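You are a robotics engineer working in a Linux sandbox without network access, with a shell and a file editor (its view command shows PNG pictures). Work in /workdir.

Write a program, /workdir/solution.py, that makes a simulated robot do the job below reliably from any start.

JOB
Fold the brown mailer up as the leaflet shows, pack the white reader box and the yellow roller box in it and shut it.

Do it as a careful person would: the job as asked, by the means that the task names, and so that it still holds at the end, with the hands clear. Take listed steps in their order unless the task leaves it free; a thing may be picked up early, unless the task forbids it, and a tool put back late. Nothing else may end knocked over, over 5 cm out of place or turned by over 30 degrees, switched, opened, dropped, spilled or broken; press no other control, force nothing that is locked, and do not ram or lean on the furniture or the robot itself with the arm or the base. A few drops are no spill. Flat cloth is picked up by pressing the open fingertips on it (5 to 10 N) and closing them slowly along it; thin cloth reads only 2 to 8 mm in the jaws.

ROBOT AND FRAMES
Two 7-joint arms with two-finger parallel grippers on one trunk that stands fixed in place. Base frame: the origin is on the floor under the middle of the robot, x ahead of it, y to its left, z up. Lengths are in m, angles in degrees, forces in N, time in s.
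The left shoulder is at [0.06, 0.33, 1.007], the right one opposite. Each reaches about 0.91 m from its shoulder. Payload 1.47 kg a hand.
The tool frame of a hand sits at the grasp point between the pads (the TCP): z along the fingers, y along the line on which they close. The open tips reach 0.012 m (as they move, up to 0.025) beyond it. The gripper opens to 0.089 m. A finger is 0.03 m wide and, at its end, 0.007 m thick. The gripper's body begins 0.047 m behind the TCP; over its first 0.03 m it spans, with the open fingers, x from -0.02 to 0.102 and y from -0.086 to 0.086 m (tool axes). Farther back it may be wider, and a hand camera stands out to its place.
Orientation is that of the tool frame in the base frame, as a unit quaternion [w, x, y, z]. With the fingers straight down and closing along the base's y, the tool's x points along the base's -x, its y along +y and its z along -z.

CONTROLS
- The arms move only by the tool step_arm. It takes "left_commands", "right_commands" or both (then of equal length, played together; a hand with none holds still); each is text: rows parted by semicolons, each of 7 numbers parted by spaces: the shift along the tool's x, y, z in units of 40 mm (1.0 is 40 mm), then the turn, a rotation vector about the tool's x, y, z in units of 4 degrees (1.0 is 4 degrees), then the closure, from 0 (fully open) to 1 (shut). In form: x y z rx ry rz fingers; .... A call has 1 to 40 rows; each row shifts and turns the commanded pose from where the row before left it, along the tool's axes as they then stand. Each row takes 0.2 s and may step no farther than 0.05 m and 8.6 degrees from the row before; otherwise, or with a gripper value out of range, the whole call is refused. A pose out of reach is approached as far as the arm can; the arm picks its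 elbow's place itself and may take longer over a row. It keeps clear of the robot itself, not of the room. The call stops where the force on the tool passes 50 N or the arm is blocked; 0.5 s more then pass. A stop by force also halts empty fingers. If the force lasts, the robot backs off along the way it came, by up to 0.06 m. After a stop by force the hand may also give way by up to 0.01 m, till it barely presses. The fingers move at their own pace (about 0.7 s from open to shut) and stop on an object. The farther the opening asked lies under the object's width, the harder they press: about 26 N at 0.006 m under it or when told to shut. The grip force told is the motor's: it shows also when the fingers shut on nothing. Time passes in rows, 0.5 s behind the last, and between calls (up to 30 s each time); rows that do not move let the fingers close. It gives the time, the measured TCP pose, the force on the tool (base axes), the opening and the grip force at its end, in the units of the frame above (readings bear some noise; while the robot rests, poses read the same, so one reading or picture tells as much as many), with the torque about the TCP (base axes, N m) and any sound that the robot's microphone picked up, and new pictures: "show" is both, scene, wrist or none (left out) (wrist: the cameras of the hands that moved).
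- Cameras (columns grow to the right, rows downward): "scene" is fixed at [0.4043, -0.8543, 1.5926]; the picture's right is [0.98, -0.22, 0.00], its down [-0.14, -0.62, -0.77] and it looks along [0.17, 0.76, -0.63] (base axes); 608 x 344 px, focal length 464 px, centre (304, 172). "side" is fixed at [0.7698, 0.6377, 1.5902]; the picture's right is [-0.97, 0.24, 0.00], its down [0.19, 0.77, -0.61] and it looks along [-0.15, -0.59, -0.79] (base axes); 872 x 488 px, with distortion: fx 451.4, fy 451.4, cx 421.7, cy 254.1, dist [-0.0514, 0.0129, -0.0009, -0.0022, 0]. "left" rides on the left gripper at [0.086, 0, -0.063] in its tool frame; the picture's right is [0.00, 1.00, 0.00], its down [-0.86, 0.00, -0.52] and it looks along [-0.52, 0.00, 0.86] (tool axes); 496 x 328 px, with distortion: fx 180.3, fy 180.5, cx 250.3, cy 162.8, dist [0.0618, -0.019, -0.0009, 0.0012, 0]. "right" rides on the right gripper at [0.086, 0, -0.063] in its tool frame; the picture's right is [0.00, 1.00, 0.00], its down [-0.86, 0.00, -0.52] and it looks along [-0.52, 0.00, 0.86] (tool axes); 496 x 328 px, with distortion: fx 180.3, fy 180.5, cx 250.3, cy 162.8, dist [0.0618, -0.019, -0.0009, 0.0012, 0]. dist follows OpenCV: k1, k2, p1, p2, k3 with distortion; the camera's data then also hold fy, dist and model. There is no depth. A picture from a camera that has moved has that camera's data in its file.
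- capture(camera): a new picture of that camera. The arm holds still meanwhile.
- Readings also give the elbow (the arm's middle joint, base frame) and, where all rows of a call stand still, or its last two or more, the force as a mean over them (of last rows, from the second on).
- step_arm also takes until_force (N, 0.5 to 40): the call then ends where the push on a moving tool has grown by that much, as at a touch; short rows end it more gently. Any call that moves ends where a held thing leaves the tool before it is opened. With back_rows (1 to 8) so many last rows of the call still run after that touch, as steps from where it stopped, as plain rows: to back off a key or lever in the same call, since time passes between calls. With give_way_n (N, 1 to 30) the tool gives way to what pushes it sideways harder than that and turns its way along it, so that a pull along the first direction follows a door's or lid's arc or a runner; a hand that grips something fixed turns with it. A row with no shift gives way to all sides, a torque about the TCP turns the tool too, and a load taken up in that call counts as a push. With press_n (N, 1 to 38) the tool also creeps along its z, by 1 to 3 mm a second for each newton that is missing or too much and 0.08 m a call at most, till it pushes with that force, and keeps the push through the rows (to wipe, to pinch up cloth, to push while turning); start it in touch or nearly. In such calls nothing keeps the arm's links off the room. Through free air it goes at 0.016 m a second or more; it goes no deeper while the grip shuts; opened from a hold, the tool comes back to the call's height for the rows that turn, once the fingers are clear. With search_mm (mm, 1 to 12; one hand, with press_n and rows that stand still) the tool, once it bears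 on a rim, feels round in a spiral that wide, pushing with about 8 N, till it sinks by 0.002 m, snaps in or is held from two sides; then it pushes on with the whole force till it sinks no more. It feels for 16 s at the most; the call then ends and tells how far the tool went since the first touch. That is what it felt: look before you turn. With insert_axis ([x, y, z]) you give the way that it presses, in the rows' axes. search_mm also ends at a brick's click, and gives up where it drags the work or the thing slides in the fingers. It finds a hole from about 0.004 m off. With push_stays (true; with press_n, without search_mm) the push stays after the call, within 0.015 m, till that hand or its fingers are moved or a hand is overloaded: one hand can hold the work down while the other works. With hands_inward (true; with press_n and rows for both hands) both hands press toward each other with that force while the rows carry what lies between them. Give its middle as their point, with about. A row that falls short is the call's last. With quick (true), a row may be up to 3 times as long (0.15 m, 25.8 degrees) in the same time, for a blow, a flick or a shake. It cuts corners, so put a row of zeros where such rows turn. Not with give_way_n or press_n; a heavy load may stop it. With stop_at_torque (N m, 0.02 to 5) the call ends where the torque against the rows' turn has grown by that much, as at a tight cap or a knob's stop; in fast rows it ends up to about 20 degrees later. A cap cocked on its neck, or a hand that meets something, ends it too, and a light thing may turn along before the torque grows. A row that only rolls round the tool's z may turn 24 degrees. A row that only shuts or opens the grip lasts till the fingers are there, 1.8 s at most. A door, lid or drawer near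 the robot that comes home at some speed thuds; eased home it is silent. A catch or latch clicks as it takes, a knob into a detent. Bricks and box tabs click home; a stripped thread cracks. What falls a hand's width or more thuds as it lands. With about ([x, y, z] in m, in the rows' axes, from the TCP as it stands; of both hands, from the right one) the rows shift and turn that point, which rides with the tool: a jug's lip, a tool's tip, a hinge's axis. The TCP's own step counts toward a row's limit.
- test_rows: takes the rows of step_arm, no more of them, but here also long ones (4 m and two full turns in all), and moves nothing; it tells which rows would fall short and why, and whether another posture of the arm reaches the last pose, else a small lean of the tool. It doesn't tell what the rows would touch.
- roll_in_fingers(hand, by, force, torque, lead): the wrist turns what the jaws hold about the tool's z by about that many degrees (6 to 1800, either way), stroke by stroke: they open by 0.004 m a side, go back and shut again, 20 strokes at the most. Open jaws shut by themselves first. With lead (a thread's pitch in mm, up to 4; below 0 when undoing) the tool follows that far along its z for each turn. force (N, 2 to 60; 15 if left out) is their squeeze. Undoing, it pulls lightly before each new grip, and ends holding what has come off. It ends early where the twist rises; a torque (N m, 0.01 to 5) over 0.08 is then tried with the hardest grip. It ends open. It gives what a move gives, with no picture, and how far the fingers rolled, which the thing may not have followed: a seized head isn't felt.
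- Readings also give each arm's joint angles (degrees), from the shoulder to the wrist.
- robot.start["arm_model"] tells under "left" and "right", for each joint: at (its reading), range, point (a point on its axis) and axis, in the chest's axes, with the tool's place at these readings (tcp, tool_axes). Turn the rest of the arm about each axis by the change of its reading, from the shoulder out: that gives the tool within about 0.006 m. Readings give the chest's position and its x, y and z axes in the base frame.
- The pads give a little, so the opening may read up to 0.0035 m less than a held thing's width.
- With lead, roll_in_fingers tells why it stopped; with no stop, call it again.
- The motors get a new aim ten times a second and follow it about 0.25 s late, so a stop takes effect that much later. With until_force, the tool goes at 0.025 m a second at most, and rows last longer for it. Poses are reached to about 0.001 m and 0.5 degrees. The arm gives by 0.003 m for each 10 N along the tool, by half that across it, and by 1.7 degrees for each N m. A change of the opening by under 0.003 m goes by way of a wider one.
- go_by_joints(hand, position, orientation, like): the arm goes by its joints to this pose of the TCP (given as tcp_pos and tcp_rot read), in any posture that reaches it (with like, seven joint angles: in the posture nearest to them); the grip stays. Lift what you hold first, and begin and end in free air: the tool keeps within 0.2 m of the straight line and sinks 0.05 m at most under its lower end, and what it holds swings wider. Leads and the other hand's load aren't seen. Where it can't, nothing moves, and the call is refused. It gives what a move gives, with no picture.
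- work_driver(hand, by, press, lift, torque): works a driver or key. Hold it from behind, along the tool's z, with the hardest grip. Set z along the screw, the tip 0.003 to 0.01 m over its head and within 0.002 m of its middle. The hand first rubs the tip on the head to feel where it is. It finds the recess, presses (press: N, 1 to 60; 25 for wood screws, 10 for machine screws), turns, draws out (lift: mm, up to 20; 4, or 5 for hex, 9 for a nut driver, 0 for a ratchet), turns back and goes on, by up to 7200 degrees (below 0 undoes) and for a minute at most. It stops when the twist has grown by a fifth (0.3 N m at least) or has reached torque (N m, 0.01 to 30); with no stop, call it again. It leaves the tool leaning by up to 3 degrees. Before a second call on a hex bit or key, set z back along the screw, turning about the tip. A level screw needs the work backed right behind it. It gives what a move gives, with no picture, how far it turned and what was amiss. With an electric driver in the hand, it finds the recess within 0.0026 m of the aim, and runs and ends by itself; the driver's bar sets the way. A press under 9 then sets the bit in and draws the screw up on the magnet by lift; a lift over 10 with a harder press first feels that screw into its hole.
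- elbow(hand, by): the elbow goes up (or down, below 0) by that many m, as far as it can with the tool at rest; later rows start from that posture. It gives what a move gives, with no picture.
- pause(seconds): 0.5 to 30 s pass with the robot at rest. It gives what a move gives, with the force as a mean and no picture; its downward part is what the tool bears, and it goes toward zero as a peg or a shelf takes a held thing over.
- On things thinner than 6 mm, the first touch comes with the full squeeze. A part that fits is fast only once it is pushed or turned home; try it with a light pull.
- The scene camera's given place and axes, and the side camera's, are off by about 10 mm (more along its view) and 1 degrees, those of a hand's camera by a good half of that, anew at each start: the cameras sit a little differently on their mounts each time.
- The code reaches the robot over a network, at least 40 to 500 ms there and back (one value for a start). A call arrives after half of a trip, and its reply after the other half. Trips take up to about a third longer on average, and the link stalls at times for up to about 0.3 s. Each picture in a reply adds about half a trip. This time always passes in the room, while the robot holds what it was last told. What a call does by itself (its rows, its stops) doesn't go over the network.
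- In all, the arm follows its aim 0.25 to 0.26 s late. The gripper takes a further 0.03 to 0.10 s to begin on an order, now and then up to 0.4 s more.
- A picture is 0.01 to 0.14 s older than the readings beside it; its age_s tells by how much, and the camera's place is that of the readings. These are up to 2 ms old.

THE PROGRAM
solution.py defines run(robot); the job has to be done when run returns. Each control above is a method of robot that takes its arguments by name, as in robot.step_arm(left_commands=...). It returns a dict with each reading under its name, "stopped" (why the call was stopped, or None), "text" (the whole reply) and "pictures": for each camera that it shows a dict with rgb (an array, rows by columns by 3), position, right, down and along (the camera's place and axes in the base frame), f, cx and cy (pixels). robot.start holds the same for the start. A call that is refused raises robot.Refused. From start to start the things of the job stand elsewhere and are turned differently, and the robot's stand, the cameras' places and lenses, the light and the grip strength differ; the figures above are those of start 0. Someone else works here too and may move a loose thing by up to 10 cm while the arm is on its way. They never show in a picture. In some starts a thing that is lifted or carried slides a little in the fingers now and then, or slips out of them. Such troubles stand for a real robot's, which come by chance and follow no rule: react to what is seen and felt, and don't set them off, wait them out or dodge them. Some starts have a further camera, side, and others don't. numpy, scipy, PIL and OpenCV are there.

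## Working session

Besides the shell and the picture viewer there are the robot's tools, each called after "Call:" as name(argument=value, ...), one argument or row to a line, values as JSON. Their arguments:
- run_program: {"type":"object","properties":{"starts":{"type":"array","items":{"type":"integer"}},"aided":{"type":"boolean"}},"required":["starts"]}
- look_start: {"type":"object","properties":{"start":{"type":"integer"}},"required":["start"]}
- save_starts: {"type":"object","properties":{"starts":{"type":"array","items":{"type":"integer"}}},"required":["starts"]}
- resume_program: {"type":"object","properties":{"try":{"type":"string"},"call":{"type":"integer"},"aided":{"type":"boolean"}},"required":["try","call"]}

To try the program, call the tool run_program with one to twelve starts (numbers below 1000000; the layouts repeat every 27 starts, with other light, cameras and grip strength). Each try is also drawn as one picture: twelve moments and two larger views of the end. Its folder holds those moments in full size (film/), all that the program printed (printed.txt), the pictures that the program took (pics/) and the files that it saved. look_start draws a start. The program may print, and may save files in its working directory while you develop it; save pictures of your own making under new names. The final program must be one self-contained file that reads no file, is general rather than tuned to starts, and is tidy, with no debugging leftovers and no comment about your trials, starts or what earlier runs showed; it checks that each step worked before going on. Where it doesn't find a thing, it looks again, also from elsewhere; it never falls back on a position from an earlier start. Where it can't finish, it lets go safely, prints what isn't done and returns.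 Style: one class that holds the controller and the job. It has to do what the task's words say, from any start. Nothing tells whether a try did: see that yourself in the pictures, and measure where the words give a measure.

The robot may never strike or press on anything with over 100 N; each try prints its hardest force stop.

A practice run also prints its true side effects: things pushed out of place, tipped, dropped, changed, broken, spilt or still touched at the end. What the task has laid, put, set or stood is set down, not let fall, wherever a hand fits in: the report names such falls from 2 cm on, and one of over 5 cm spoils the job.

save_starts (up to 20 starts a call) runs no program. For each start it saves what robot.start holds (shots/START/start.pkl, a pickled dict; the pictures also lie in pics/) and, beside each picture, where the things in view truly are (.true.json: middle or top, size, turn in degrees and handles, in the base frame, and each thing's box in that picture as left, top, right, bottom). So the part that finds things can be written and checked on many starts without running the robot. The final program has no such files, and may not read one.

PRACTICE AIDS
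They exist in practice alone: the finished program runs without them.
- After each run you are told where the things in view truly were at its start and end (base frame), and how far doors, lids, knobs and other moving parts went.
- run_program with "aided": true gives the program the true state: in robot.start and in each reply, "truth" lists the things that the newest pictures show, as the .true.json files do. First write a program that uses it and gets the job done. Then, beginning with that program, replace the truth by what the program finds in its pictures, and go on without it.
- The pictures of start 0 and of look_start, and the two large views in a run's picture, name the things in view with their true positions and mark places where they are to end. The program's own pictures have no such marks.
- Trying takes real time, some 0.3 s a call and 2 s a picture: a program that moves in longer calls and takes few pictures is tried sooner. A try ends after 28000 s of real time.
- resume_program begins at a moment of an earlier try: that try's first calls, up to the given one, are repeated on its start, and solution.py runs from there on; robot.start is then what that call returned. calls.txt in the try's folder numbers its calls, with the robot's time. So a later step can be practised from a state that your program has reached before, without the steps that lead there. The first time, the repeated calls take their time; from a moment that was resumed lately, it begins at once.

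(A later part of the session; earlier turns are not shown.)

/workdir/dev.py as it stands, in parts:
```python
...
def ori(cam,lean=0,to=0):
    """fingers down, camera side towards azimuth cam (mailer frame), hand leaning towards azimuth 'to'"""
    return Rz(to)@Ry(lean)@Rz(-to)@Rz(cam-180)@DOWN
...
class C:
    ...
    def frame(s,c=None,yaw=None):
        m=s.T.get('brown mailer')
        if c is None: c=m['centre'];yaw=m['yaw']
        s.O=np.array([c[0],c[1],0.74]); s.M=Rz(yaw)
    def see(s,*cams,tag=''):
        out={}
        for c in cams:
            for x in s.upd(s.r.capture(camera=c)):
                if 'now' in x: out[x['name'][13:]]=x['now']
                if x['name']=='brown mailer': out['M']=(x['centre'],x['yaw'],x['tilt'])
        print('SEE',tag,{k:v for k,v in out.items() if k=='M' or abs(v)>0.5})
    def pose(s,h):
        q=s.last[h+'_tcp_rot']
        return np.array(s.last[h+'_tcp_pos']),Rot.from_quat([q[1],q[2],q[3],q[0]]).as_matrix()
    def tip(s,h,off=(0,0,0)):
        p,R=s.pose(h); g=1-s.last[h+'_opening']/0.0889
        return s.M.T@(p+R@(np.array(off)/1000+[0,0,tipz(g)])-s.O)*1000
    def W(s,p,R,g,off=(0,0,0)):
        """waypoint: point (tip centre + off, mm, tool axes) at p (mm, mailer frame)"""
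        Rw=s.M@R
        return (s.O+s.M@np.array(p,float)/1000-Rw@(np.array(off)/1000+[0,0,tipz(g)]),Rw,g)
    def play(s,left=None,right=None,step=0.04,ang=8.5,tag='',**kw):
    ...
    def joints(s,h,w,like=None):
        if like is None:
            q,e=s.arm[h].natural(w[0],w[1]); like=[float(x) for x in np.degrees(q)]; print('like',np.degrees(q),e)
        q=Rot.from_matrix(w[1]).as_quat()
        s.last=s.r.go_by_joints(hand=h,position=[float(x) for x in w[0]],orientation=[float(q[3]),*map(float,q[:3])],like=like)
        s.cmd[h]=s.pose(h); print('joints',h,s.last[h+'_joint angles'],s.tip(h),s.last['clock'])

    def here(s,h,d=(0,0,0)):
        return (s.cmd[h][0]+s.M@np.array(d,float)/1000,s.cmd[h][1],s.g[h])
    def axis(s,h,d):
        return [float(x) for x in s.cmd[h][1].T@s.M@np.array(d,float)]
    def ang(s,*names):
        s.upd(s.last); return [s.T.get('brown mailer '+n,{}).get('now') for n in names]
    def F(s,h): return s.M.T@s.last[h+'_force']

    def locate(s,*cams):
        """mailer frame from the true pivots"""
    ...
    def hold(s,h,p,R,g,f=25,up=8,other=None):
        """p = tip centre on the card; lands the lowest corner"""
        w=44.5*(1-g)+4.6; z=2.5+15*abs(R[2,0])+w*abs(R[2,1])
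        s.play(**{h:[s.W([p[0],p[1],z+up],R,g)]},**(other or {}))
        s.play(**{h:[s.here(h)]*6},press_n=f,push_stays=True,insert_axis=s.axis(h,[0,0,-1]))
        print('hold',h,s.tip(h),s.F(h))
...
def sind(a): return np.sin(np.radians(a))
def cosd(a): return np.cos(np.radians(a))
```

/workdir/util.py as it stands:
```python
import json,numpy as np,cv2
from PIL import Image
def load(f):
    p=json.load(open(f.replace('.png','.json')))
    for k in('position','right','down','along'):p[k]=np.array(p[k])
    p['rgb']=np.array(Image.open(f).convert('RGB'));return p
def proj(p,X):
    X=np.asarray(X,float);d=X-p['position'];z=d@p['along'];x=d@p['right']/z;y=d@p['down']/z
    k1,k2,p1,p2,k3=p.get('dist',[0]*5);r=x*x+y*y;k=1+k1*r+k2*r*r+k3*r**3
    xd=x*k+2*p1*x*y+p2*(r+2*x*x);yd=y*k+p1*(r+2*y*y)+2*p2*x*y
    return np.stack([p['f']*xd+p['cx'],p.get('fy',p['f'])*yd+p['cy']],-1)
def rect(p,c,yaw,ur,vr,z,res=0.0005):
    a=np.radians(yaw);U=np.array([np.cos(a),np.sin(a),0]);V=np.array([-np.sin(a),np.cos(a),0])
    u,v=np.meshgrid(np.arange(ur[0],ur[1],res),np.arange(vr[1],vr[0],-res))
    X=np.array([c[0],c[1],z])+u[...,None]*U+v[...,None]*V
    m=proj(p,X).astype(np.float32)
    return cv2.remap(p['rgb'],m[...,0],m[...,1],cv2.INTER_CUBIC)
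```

View /workdir/v/a.png

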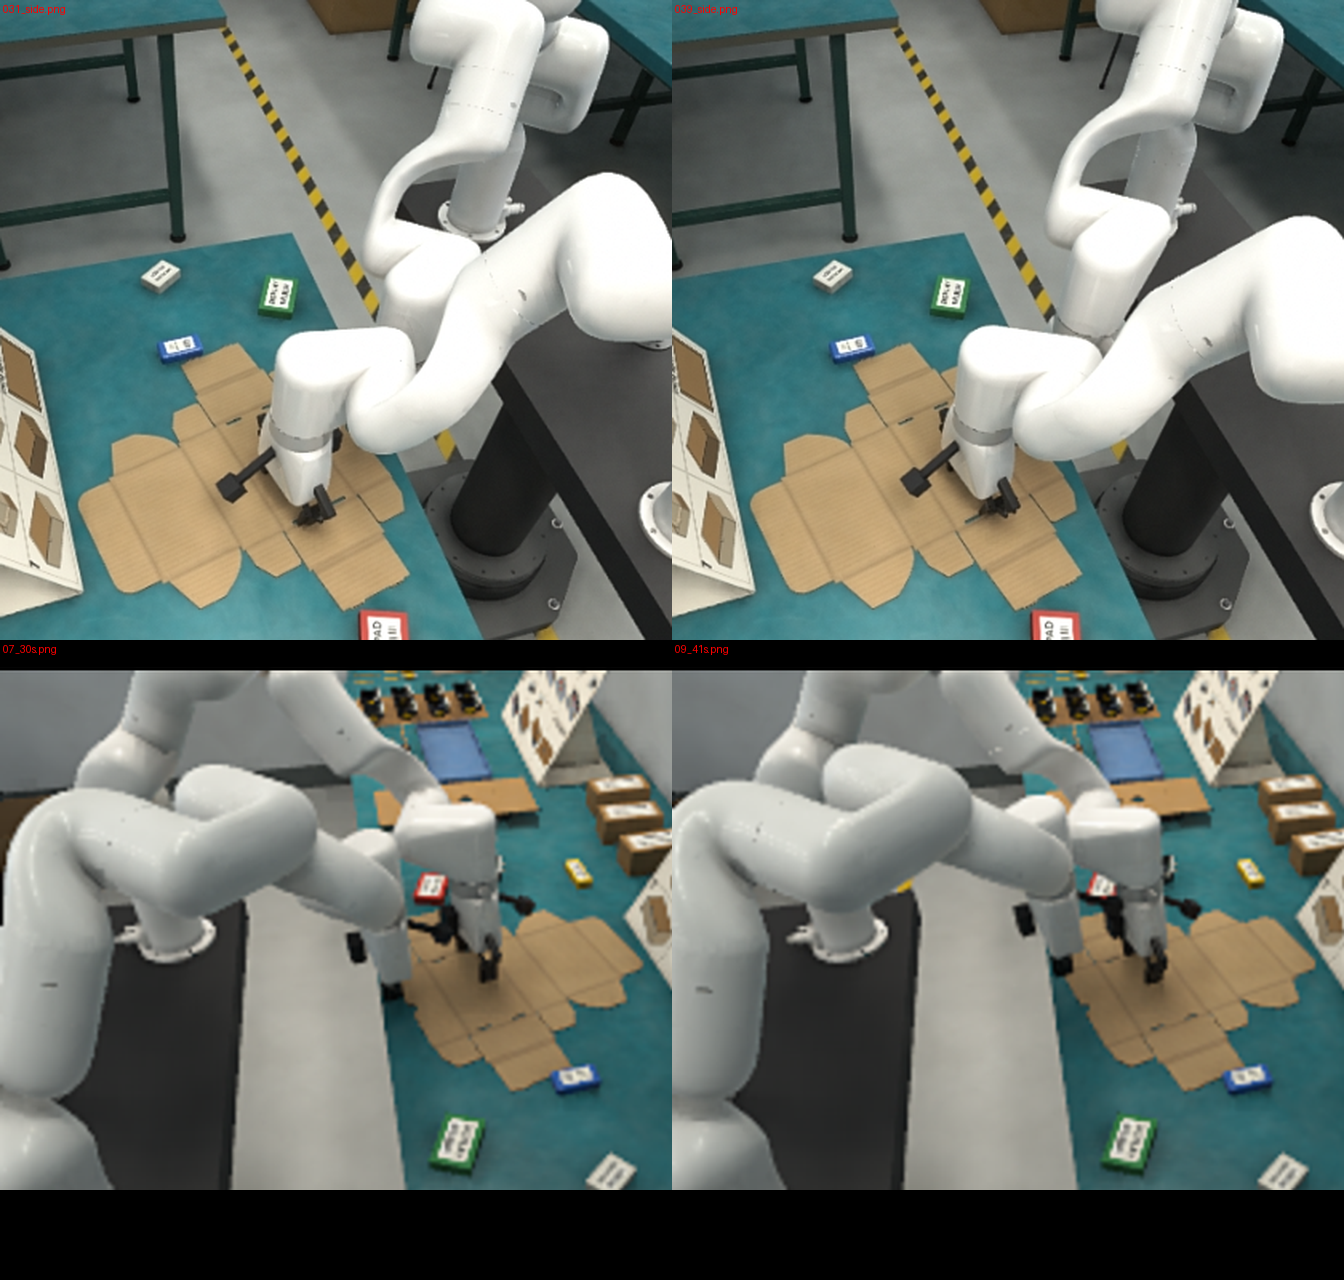

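```bash
cd /workdir && for r in runs/00[3-6]*; do echo $r; ls $r/pics | grep png | tr '\n' ' '; echo; done; cat runs/004_start0/solution.py | head -40; python3 -c "
import pickle; s=pickle.load(open('shots/0/start.pkl','rb')); print(s['arm_model']['right']); print(s['text'][:1500])"
```

```text
runs/003_start0
000_left.png 000_right.png 000_scene.png 000_side.png 002_left.png 004_left.png 007_left.png 009_left.png 011_left.png 015_right.png 017_right.png 020_right.png 021_side.png 023_right.png 024_side.png 
runs/004_start0
000_left.png 000_right.png 000_scene.png 000_side.png 005_side.png 006_right.png 013_side.png 014_right.png 016_right.png 019_right.png 021_right.png 023_right.png 025_right.png 027_right.png 
runs/005_start25
000_left.png 000_right.png 000_scene.png 000_side.png 
runs/006_start25
000_left.png 000_right.png 000_scene.png 000_side.png 
import sys; sys.path.insert(0,'/workdir')
from dev import *
def run(robot):
    c=C(robot); c.frame([.553,.097],-75.3); W=c.W
    RL=ori(180,25,150); RR=ori(-90+180)
    c.joints('left',W([-60,20,150],RL,1),[-20,20,0,80,0,60,-90])
    RR=ori(0)
    c.joints('right',W([50,-130,150],RR,1),[40,20,0,80,0,60,40])
    c.play(left=[W([-60,20,20],RL,1)],right=[W([50,-135,20],RR,1)])
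    c.see('side','right')
    c.play(left=[W([-60,20,-5],RL,1)],until_force=8)
    print(c.last['text'])
    c.play(left=[(*c.cmd['left'],1)]*3,press_n=20,push_stays=True)
    print(c.last['text'])
    c.play(right=[W([50,-135,-5],RR,1)],until_force=2,step=.002)
    z=c.tip('right')[2]
    c.play(right=[W([50,-135,z+0.8],RR,1)]*2)
    c.play(right=[W([50,-115,z+0.8],RR,1)],until_force=3,step=.002)
    print(c.last['text'])
    c.see('side','right')
    v=c.tip('right')[1]
    for a in (3,6,10,15,20,30):
        c.play(right=[W([50,v+0.5+60*(1-np.cos(np.radians(a))),z+.8+60*np.sin(np.radians(a))],RR,1)])
        print(c.last.get('truth') and len(c.last['truth']))
        c.see('right',tag=a)
{'at': [-33.46, 7.69, -3.1, 101.43, 0.44, 70.89, 143.32], 'range': [[-175.0, 175.0], [-116.0, 118.0], [-175.0, 175.0], [-3.0, 181.0], [-175.0, 175.0], [-95.0, 178.0], [-175.0, 175.0]], 'point': [[0.06, -0.33, 0.0], [0.06, -0.33, 0.0], [0.0927, -0.3516, 0.2904], [0.1345, -0.3826, 0.2833], [0.4147, -0.5906, 0.2444], [0.4147, -0.5906, 0.2444], [0.4757, -0.636, 0.1474]], 'axis': [[0.0, 0.0, 1.0], [0.5514, 0.8342, 0.0], [0.1117, -0.0738, 0.991], [0.5953, 0.8034, -0.0072], [0.7578, -0.5644, -0.3274], [0.5974, 0.802, 0.0], [0.0, 0.0, -1.0]], 'slides': [False, False, False, False, False, False, False], 'tcp': [0.4757, -0.636, -0.0024], 'tool_axes': [[-1.0, 0.0, 0.0], [0.0, 1.0, 0.0], [0.0, 0.0, -1.0]]}
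clock: 0.0
left_tcp_pos: [0.4518, 0.2844, 0.9964]
left_tcp_rot: [0.0, -0.001, 1.0, 0.0]
left_force: [0.2, 0.2, -0.8]
left_moment: [-0.03, 0.02, 0.01]
left_opening: 0.0889
left_grip_force: 0.0
left_joint angles: [76.0, -33.0, -57.6, 126.5, -28.5, 74.6, -148.7]
left_elbow: [0.0685, 0.4717, 1.2687]
right_tcp_pos: [0.476, -0.6359, 1.0045]
right_tcp_rot: [0.0, 0.0, 1.0, 0.0]
right_force: [-0.5, 0.9, -0.2]
right_moment: [0.02, -0.01, -0.02]
right_opening: 0.0888
right_grip_force: 0.1
right_joint angles: [-33.5, 7.7, -3.1, 101.4, 0.4, 70.9, 143.3]
right_elbow: [0.1332, -0.3848, 1.29]
chest position: [0.0001, 0.0, 1.0071]
chest axes: [[1.0, 0.0004, 0.0], [-0.0004, 1.0, 0.0], [0.0, 0.0, 1.0]]
```

```bash
cd /workdir && cat > solution.py <<'E'
import sys; sys.path.insert(0,'/workdir')
from steps import *
import pickle
def run(robot):
    c=C(robot); c.verbose=False; c.frame([0.45,0.0],-90); W=c.W
    def cam_at(p,tgt,up):
        a=np.array(tgt,float)-p; a/=np.linalg.norm(a); d=-np.array(up,float); d-=a*(a@d); d/=np.linalg.norm(d)
        Cm=np.column_stack([[0,1,0],[-.857,0,-.515],[-.515,0,.857]])
        R=np.column_stack([np.cross(d,a),d,a])@Cm.T
        R=Rot.from_matrix(R).as_matrix()
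        return (c.O+c.M@np.array(p)/1000-c.M@R@np.array([.086,0,-.063]),c.M@R,0)
    c.joints('left',W([-120,0,150],ori(90),1))
    c.joints('right',cam_at(np.array([130.,0,290]),[-120,0,240],[0,0,1]))
    out=[]
    for az,g in((90,1),(90,0),(0,0),(0,.5),(0,1),(180,1),(180,0),(135,0)):
        c.play(left=[W([-120,0,150],ori(az),g)]*3,ang=20 if 0 else 8.5)
        r=robot.capture(camera='right'); out.append((c.pose('left'),c.last['left_joint angles'],c.last['left_opening'],r['pictures']['right']))
    pickle.dump(out,open('hand.pkl','wb'))
E
```

```text
(no output)
```

Call:
run_program(
  starts=[25],
)

```text
start 25: the program ran to its end; ended at 31 s after 18 calls; force stops 0; side effects: none; picture: runs/017_start25/film.png
truly, at the start (base frame, m): brown mailer middle [0.459, 0.057, 0.741], turned -91.0 degrees; white reader box middle [0.629, -0.264, 0.749], turned 149.0 degrees; brown mailer inside top [0.463, 0.057, 0.743], turned -91.0 degrees; yellow roller box middle [0.692, 0.27, 0.749], turned 108.0 degrees; brown mailer left inner wall middle [0.461, 0.253, 0.741], turned to 0.0 degrees (shut 90.0, open 0.0); brown mailer left wall top middle [0.461, 0.22, 0.741], turned to 0.0 degrees (shut 90.0, open 0.0); brown mailer left outer wall middle [0.461, 0.186, 0.741], turned to -0.0 degrees (shut 90.0, open 0.0); brown mailer left front ear middle [0.375, 0.178, 0.741], turned to -0.0 degrees (shut 90.0, open 0.0); red keypad box middle [0.508, 0.344, 0.749], turned -99.0 degrees; brown mailer left back ear middle [0.546, 0.176, 0.741], turned to 0.0 degrees (shut 90.0, open 0.0); spare printer module middle [0.607, 0.294, 0.756], turned -68.0 degrees; brown mailer front wall middle [0.373, 0.058, 0.741], turned to 0.0 degrees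 (shut 90.0, open 0.0); brown mailer right inner wall middle [0.458, -0.139, 0.741], turned to 0.0 degrees (shut 90.0, open 0.0); brown mailer right wall top middle [0.458, -0.106, 0.741], turned to 0.0 degrees (shut 90.0, open 0.0); brown mailer left lid wing middle [0.633, 0.165, 0.741], turned to 0.0 degrees (shut 90.0, open 0.0); brown mailer back wall middle [0.547, 0.056, 0.741], turned to -0.0 degrees (shut 90.0, open 0.0)
truly, at the end (base frame, m): brown mailer middle [0.459, 0.057, 0.741], turned -91.0 degrees; white reader box middle [0.629, -0.264, 0.749], turned 149.0 degrees; brown mailer inside top [0.463, 0.057, 0.743], turned -91.0 degrees; yellow roller box middle [0.692, 0.27, 0.749], turned 108.0 degrees; brown mailer left outer wall middle [0.461, 0.186, 0.741], turned to -0.0 degrees (shut 90.0, open 0.0); brown mailer left front ear middle [0.375, 0.178, 0.741], turned to -0.0 degrees (shut 90.0, open 0.0); brown mailer front wall middle [0.373, 0.058, 0.741], turned to 0.0 degrees (shut 90.0, open 0.0); brown mailer left wall top middle [0.461, 0.22, 0.741], turned to 0.0 degrees (shut 90.0, open 0.0); brown mailer left back ear middle [0.546, 0.176, 0.741], turned to 0.0 degrees (shut 90.0, open 0.0); brown mailer back wall middle [0.547, 0.056, 0.741], turned to -0.0 degrees (shut 90.0, open 0.0); brown mailer left inner wall middle [0.461, 0.253, 0.741], turned to 0.0 degrees (shut 90.0, open 0.0); brown mailer right outer wall middle [0.458, -0.072, 0.741], turned to -0.0 degrees (shut 90.0, open 0.0); brown mailer right wall top middle [0.458, -0.106, 0.741], turned to 0.0 degrees (shut 90.0, open 0.0); brown mailer right front ear middle [0.373, -0.062, 0.741], turned to -0.0 degrees (shut 90.0, open 0.0); brown mailer left lid wing middle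 [0.633, 0.165, 0.741], turned to 0.0 degrees (shut 90.0, open 0.0); brown mailer right back ear middle [0.544, -0.064, 0.741], turned to 0.0 degrees (shut 90.0, open 0.0)
truly, parts that move: brown mailer left inner wall turns from 90 (shut) to 0 (open) degrees: 0 at the start, 0 to 0 on the way, 0 at the end; brown mailer left wall top turns from 90 (shut) to 0 (open) degrees: 0 at the start, 0 to 0 on the way, 0 at the end; brown mailer left outer wall turns from 90 (shut) to 0 (open) degrees: -0 at the start, -0 to -0 on the way, -0 at the end; brown mailer left front ear turns from 90 (shut) to 0 (open) degrees: -0 at the start, -0 to -0 on the way, -0 at the end; brown mailer left back ear turns from 90 (shut) to 0 (open) degrees: 0 at the start, 0 to 0 on the way, 0 at the end; brown mailer front wall turns from 90 (shut) to 0 (open) degrees: 0 at the start, 0 to 0 on the way, 0 at the end; brown mailer right inner wall turns from 90 (shut) to 0 (open) degrees: 0 at the start, 0 to 0 on the way, 0 at the end; brown mailer right wall top turns from 90 (shut) to 0 (open) degrees: 0 at the start, 0 to 0 on the way, 0 at the end
like [ 28.3  -1.5  -0.  127.8   0.   53.7  28.3] 3.6798864093173645e-08
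joints left [35.0, -1.5, -6.6, 127.9, -0.2, 53.6, 28.3] [-119.7   -0.3  161.8] 4.3
like [   5.    25.5    0.   134.4  101.6  106.7 -159. ] 4.619783742317085e-08
joints right [4.4, 25.5, 0.6, 134.3, 101.5, 106.5, -158.8] [ 30.6   0.2 234.3] 7.7
```

```bash
cd /workdir && cat > handview.py <<'E'
import pickle,numpy as np,cv2
from util import proj
out=pickle.load(open('runs/017_start25/hand.pkl','rb'))
ims=[]
for (p,R),q,op,pic in out:
    for k in('position','right','down','along'):pic[k]=np.array(pic[k])
    # plane through the tool axis facing the camera
    d=R.T@(pic['position']-p); ax=1 if abs(d[0])>abs(d[1]) else 0
    a,z=np.meshgrid(np.arange(-130,130,.6),np.arange(-300,40,.6))
    X=p+(a[...,None]*R[:,ax]+z[...,None]*R[:,2])/1000
    m=proj(pic,X).astype(np.float32); im=cv2.remap(pic['rgb'],m[...,0],m[...,1],cv2.INTER_CUBIC)[...,::-1].copy()
    im=(255*(im/255.)**.7).astype(np.uint8)
    for t in range(-120,121,20):
        x=int((t+130)/.6); cv2.line(im,(x,0),(x,im.shape[0]),(0,0,255) if t==0 else (0,200,255),1) if t%40==0 else 0; cv2.putText(im,str(t),(x-8,12),0,.3,(0,0,255))
    for t in range(-280,41,40):
        y=int((t+300)/.6); cv2.line(im,(0,y),(im.shape[1],y),(0,0,255) if t==0 else (0,200,255),1); cv2.putText(im,str(t),(0,y-2),0,.35,(0,0,255))
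    cv2.putText(im,'%s op%.0f'%('xy'[ax],op*1000),(40,40),0,.6,(255,0,0),2)
    ims.append(im)
cv2.imwrite('v/a.png',np.vstack([np.hstack([ims[i] for i in (0,1,2)]),np.hstack([ims[i] for i in (3,4,5)])]))
E
python3 handview.py
```

```text
(no output)
```

View /workdir/v/a.png

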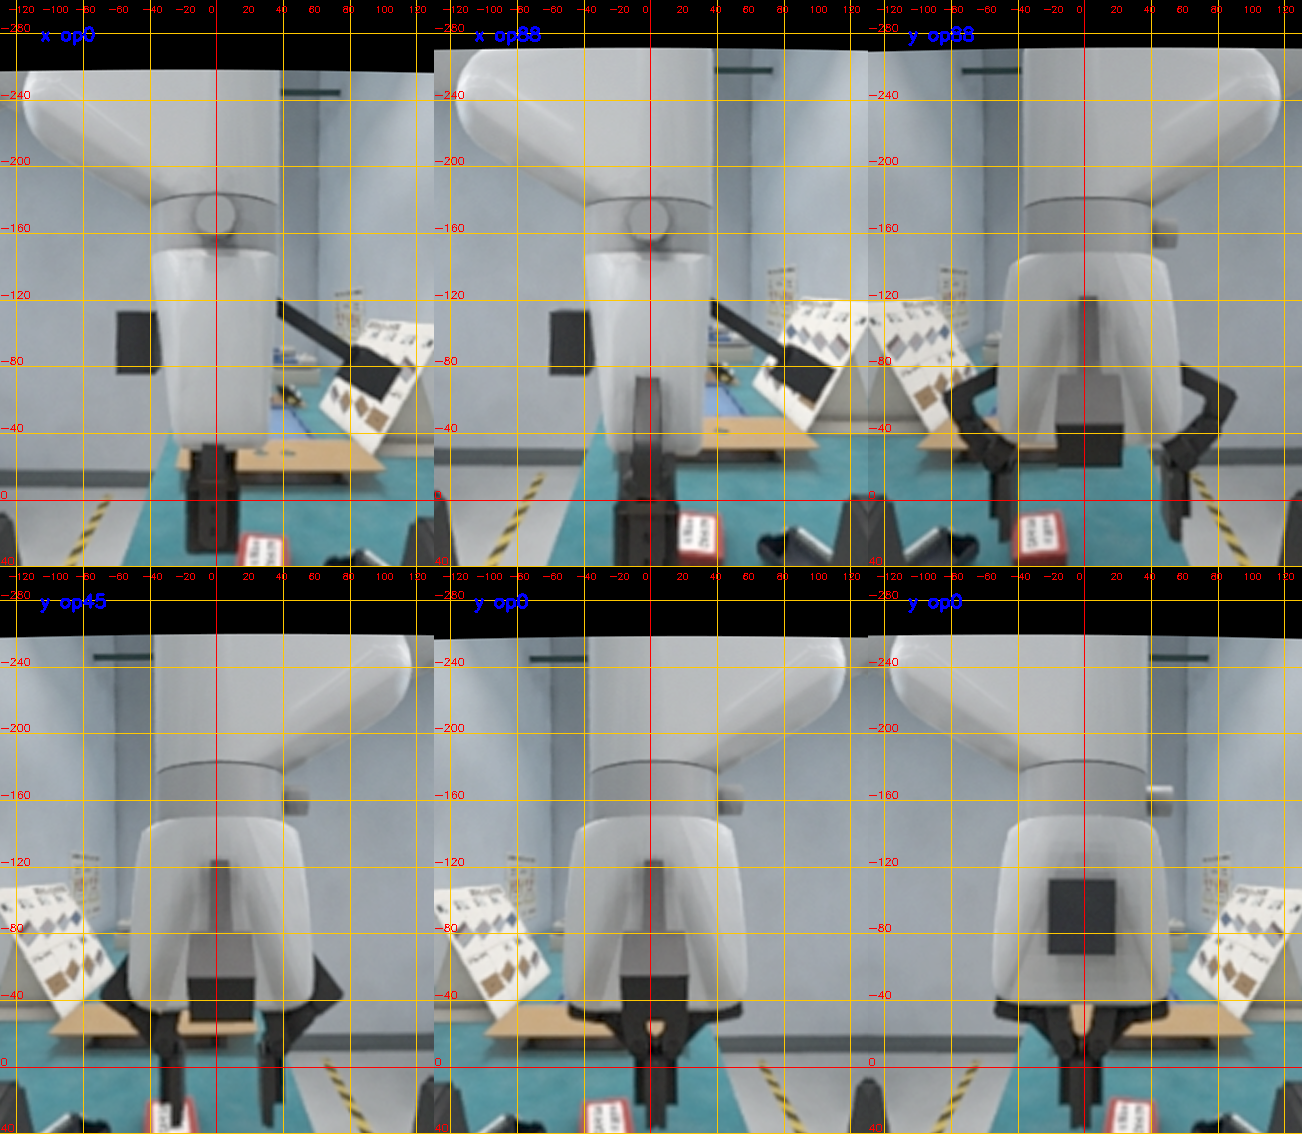

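```bash
cd /workdir
cat >> steps.py <<'E'
def settle(c,h,z,off):
    """bring the tip reading to height z"""
    for k in range(3):
        e=z-c.tip(h,off)[2]
        if abs(e)<.25: break
        c.play(**{h:[c.here(h,[0,0,e])]})
def flip2(c,A=65,N=10):
    W=c.W; off=(15,0,0); RL=ori(90,15,90); RR=ori(90,1,90); U=30
    c.hold('left',(-20,92),RL,0,f=30,other=dict(right=[W([U,-124,1.2],RR,1,off)]))
    settle(c,'right',.4,off)
    c.play(right=[c.here('right')]*7,press_n=N,insert_axis=c.axis('right',[0,1,0]))
    t=c.tip('right',off);print('edge',t,c.F('right'),c.F('left'))
    r=56.5-t[1]
    P=lambda a,r:[U,56.5-r*cosd(a)-1.3*sind(a),1.2+r*sind(a)-1.3*cosd(a)]
    pre=lambda a:np.interp(a,[0,10,35,45,65],[0.5,1.5,2.5,5,20])
    a0=0
    for a1 in (4,10,20,35,50,A):
        c.play(right=[W(P(a,r-pre(a)),RR,1,off) for a in np.arange(a0+2,a1+1,2)]); a0=a1
        print('lift',a1,c.tip('right',off),c.F('right'),c.F('left'),c.ang('front wall','back wall'))
    c.play(right=[W(P(a,r-20),RR,1,off) for a in (55,45)]+[W(P(35,r+5),RR,1,off),W(P(28,r+30),RR,1,off)])
    print('free',c.ang('front wall','back wall'))
E
cat > solution.py <<'E'
import sys; sys.path.insert(0,'/workdir')
from steps import *
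def run(robot):
    c=C(robot); c.verbose=False; c.locate('side')
    W=c.W; RL=ori(90,0,90); RR=ori(90,0,90)
    c.joints('left',W([0,50,120],RL,0))
    c.hold('left',(0,50),RL,0,f=12)
    for d in ([0,2,0],[0,2,0],[2,0,0],[-2,0,0]):
        c.play(left=[c.here('left',np.array(d)*i) for i in range(1,6)],press_n=12)
        print('drag',d,c.tip('left'),c.F('left')); c.see('side')
    c.play(left=[c.here('left',[0,0,60])]); c.locate('side')
    c.joints('right',W([30,-135,120],RR,1))
    flip2(c); c.see('side')
E
```

```text
(no output)
```

Call:
run_program(
  starts=[25],
  aided=true,
)

```text
start 25: the program ran to its end; ended at 48 s after 29 calls; force stops 0; side effects: spares back is still touched; picture: runs/018_start25/film.png
truly, at the start (base frame, m): brown mailer middle [0.459, 0.057, 0.741], turned -91.0 degrees; white reader box middle [0.629, -0.264, 0.749], turned 149.0 degrees; brown mailer inside top [0.463, 0.057, 0.743], turned -91.0 degrees; yellow roller box middle [0.692, 0.27, 0.749], turned 108.0 degrees; brown mailer left inner wall middle [0.461, 0.253, 0.741], turned to 0.0 degrees (shut 90.0, open 0.0); brown mailer left wall top middle [0.461, 0.22, 0.741], turned to 0.0 degrees (shut 90.0, open 0.0); brown mailer left outer wall middle [0.461, 0.186, 0.741], turned to -0.0 degrees (shut 90.0, open 0.0); brown mailer left front ear middle [0.375, 0.178, 0.741], turned to -0.0 degrees (shut 90.0, open 0.0); red keypad box middle [0.508, 0.344, 0.749], turned -99.0 degrees; brown mailer left back ear middle [0.546, 0.176, 0.741], turned to 0.0 degrees (shut 90.0, open 0.0); spare printer module middle [0.607, 0.294, 0.756], turned -68.0 degrees; brown mailer front wall middle [0.373, 0.058, 0.741], turned to 0.0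 degrees (shut 90.0, open 0.0); brown mailer right inner wall middle [0.458, -0.139, 0.741], turned to 0.0 degrees (shut 90.0, open 0.0); brown mailer right wall top middle [0.458, -0.106, 0.741], turned to 0.0 degrees (shut 90.0, open 0.0); brown mailer left lid wing middle [0.633, 0.165, 0.741], turned to 0.0 degrees (shut 90.0, open 0.0); brown mailer back wall middle [0.547, 0.056, 0.741], turned to -0.0 degrees (shut 90.0, open 0.0)
truly, at the end (base frame, m): brown mailer middle [0.469, 0.056, 0.768], turned -90.0 degrees; white reader box middle [0.629, -0.264, 0.749], turned 149.0 degrees; brown mailer inside top [0.473, 0.056, 0.767], turned -90.0 degrees; yellow roller box middle [0.692, 0.27, 0.749], turned 108.0 degrees; brown mailer back wall middle [0.55, 0.056, 0.742], turned to 26.9 degrees (shut 90.0, open 0.0); brown mailer lid middle [0.635, 0.055, 0.742], turned to 0.5 degrees (shut 90.0, open 0.0); brown mailer front wall middle [0.392, 0.056, 0.808], turned to 1.3 degrees (shut 90.0, open 0.0); brown mailer left back ear middle [0.549, 0.176, 0.742], turned to 0.3 degrees (shut 90.0, open 0.0); brown mailer left lid wing middle [0.636, 0.165, 0.742], turned to 0.6 degrees (shut 90.0, open 0.0); brown mailer right front ear middle [0.393, -0.064, 0.807], turned to 0.0 degrees (shut 90.0, open 0.0); brown mailer left outer wall middle [0.47, 0.185, 0.768], turned to 1.0 degrees (shut 90.0, open 0.0); brown mailer right back ear middle [0.548, -0.064, 0.742], turned to 0.1 degrees (shut 90.0, open 0.0); brown mailer right lid wing middle [0.636, -0.054, 0.742], turned to 0.2 degrees (shut 90.0, open 0.0); brown mailer tuck flap middle [0.717, 0.055, 0.742], turned to -0.0 degrees (shut 90.0, open 0.0); brown mailer left wall top middle [0.47, 0.219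, 0.769], turned to 0.0 degrees (shut 90.0, open 0.0); brown mailer left front ear middle [0.394, 0.176, 0.807], turned to 0.0 degrees (shut 90.0, open 0.0)
truly, parts that move: brown mailer left inner wall turns from 90 (shut) to 0 (open) degrees: 0 at the start, 0 to 0 on the way, 0 at the end; brown mailer left wall top turns from 90 (shut) to 0 (open) degrees: 0 at the start, 0 to 0 on the way, 0 at the end; brown mailer left outer wall turns from 90 (shut) to 0 (open) degrees: -0 at the start, -0 to 1.4 on the way, 1 at the end; brown mailer left front ear turns from 90 (shut) to 0 (open) degrees: -0 at the start, -0 to -0 on the way, 0 at the end; brown mailer left back ear turns from 90 (shut) to 0 (open) degrees: 0 at the start, 0 to 0.3 on the way, 0.3 at the end; brown mailer front wall turns from 90 (shut) to 0 (open) degrees: 0 at the start, -0.1 to 7.5 on the way, 1.3 at the end; brown mailer right inner wall turns from 90 (shut) to 0 (open) degrees: 0 at the start, 0 to 0 on the way, 0 at the end; brown mailer right wall top turns from 90 (shut) to 0 (open) degrees: 0 at the start, 0 to 0 on the way, -0 at the end
LOC [0.459, 0.057, 0.741] -90.5 0 {} t 0.0
like [ 31.3  16.6   0.  112.2  -0.   51.2  30.8] 3.3149366696587355e-08
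joints left [31.7, 16.6, -0.3, 112.2, 0.0, 51.2, 30.7] [ -0.5  49.7 119.7] 4.8
hold left [ 1.4 50.9  3.1] [-1.4 -4.2 10.8]
drag [0, 2, 0] [ 2.6 58.6  2.8] [-0.8 -6.1 11. ]
SEE  {'M': ([0.459, 0.057, 0.741], -91.0, 0)}
drag [0, 2, 0] [ 3.4 69.   1.8] [ 0.2 -6.1 10.7]
SEE  {'M': ([0.46, 0.057, 0.742], -91.0, 0)}
drag [2, 0, 0] [ 8.8 71.6  2.3] [-5.2 -3.6 12.5]
SEE  {'M': ([0.46, 0.057, 0.742], -91.0, 0)}
drag [-2, 0, 0] [ 5.1 72.2  2.1] [ 2.7 -2.2 10.6]
SEE  {'M': ([0.46, 0.057, 0.742], -91.0, 0)}
   !! stopped in row 2 (left hand): the held thing left the tool; the commanded pose is now the measured one
LOC [0.46, 0.057, 0.742] -90.6 0 {} t 19.0
like [ 53.6   1.6  -0.  129.6   0.   48.8  54.1] 2.912633575017665e-08
joints right [68.2, 1.7, -14.7, 129.6, 0.6, 48.9, 53.8] [  30.  -135.2  132.4] 24.3
hold left [-21.4  89.4   6.2] [ -5.6 -14.3  30.2]
edge [  31.7 -115.5   -1.8] [ 3.  -8.8  1.9] [-3.2 -8.9 28.9]
lift 4 [  31.8 -114.9   10. ] [  2.5 -10.   -0.9] [-3.2 -9.9 29.6] [0.5, 3.7]
lift 10 [  31.8 -112.8   28.6] [ 3.7 -9.7  0.3] [-4.  -8.8 28.9] [3.3, 8.7]
lift 20 [  31.3 -104.9   58. ] [ 2.4 -9.4  1.8] [-2.2 -8.6 29. ] [7.1, 17.2]
lift 35 [ 30.9 -84.2  97.9] [ 4.3 -8.   4. ] [-3.3 -8.8 28.6] [7.5, 31.7]
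lift 50 [ 29.2 -48.6 128. ] [-0.5 -3.   1.9] [-3.5 -7.8 27.9] [6.6, 49.3]
lift 65 [ 29.9  -7.  142.1] [ 0.1 -2.4  1. ] [-3.2 -7.4 28.5] [5.3, 65.8]
free [1.3, 26.9]
SEE  {'M': ([0.469, 0.056, 0.768], -90.0, 27), 'back wall': 26.9, 'front wall': 1.3, 'left lid wing': 0.6, 'left outer wall': 1.0}
```

```bash
cd /workdir
cat > layouts.py <<'E'
import json,glob,numpy as np,cv2
EDGE={**{s:.30 for s in (5,6,8,13,15,20,21,22,23,24)},**{s:.345 for s in (1,3,4,7,9,10,12,14,16,18,25)},**{s:.395 for s in (0,2,11,17,19)},26:.44}
half=[(0,-116.7),(122,-114),(147,-99),(147,-59.5),(159,-57.5),(224.5,-51),(227,-41),(227,41),(224.5,51),(159,57.5),(147,59.5),(147,99),(122,114),(95,117),(86.6,121),(110,131),(128,149),(138,167),(138,203),(86.6,221),(82,227),(82,259),(75,275),(60,281),(0,281)]
OUT=np.array(half+[(-u,v) for u,v in half[::-1]])/1000
def things(s):
    T={}
    for f in glob.glob(f'/workdir/shots/{s}/pics/*.true.json'):
        for t in json.load(open(f))['things']: T[t['name']]=t
    return T
def R2(a): a=np.radians(a); return np.array([[np.cos(a),-np.sin(a)],[np.sin(a),np.cos(a)]])
if __name__=='__main__':
    tiles=[]
    for s in range(27):
        T=things(s); im=np.full((230,330,3),255,np.uint8)
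        px=lambda P:np.int32(np.c_[165-(P[:,1]-.03)*330,225-(P[:,0]-.18)*310])
        m=T['brown mailer']; e=EDGE[s]
        cv2.fillPoly(im,[px(np.array([[e,-1],[e,1],[2,1],[2,-1]]))],(230,230,190))
        cv2.line(im,*map(tuple,px(np.array([[e+.43,-1],[e+.43,1]]))),(0,0,0))
        cv2.fillPoly(im,[px(OUT@R2(m['yaw']).T+m['centre'][:2])],(90,150,200))
        for n,t in T.items():
            if 'size' in t and 'mailer' not in n:
                b=np.array([[1,1],[1,-1],[-1,-1],[-1,1]])*np.array(t['size'][:2])/2
                col=(0,220,255) if 'yellow' in n else (255,255,255) if 'white' in n else (90,90,90)
                cv2.fillPoly(im,[px(b@R2(t['yaw']).T+t['centre'][:2])],col); cv2.polylines(im,[px(b@R2(t['yaw']).T+t['centre'][:2])],1,(0,0,0))
        cv2.putText(im,'%d (%.2f,%.2f) %d'%(s,*m['centre'][:2],m['yaw']),(3,14),0,.5,(0,0,255)); im[:,-1]=0; im[-1]=0
        tiles.append(im)
    tiles+=[tiles[0]*0]
    cv2.imwrite('v/a.png',np.vstack([np.hstack(tiles[i:i+4]) for i in range(0,28,4)]))
E
python3 layouts.py
```

```text
(no output)
```

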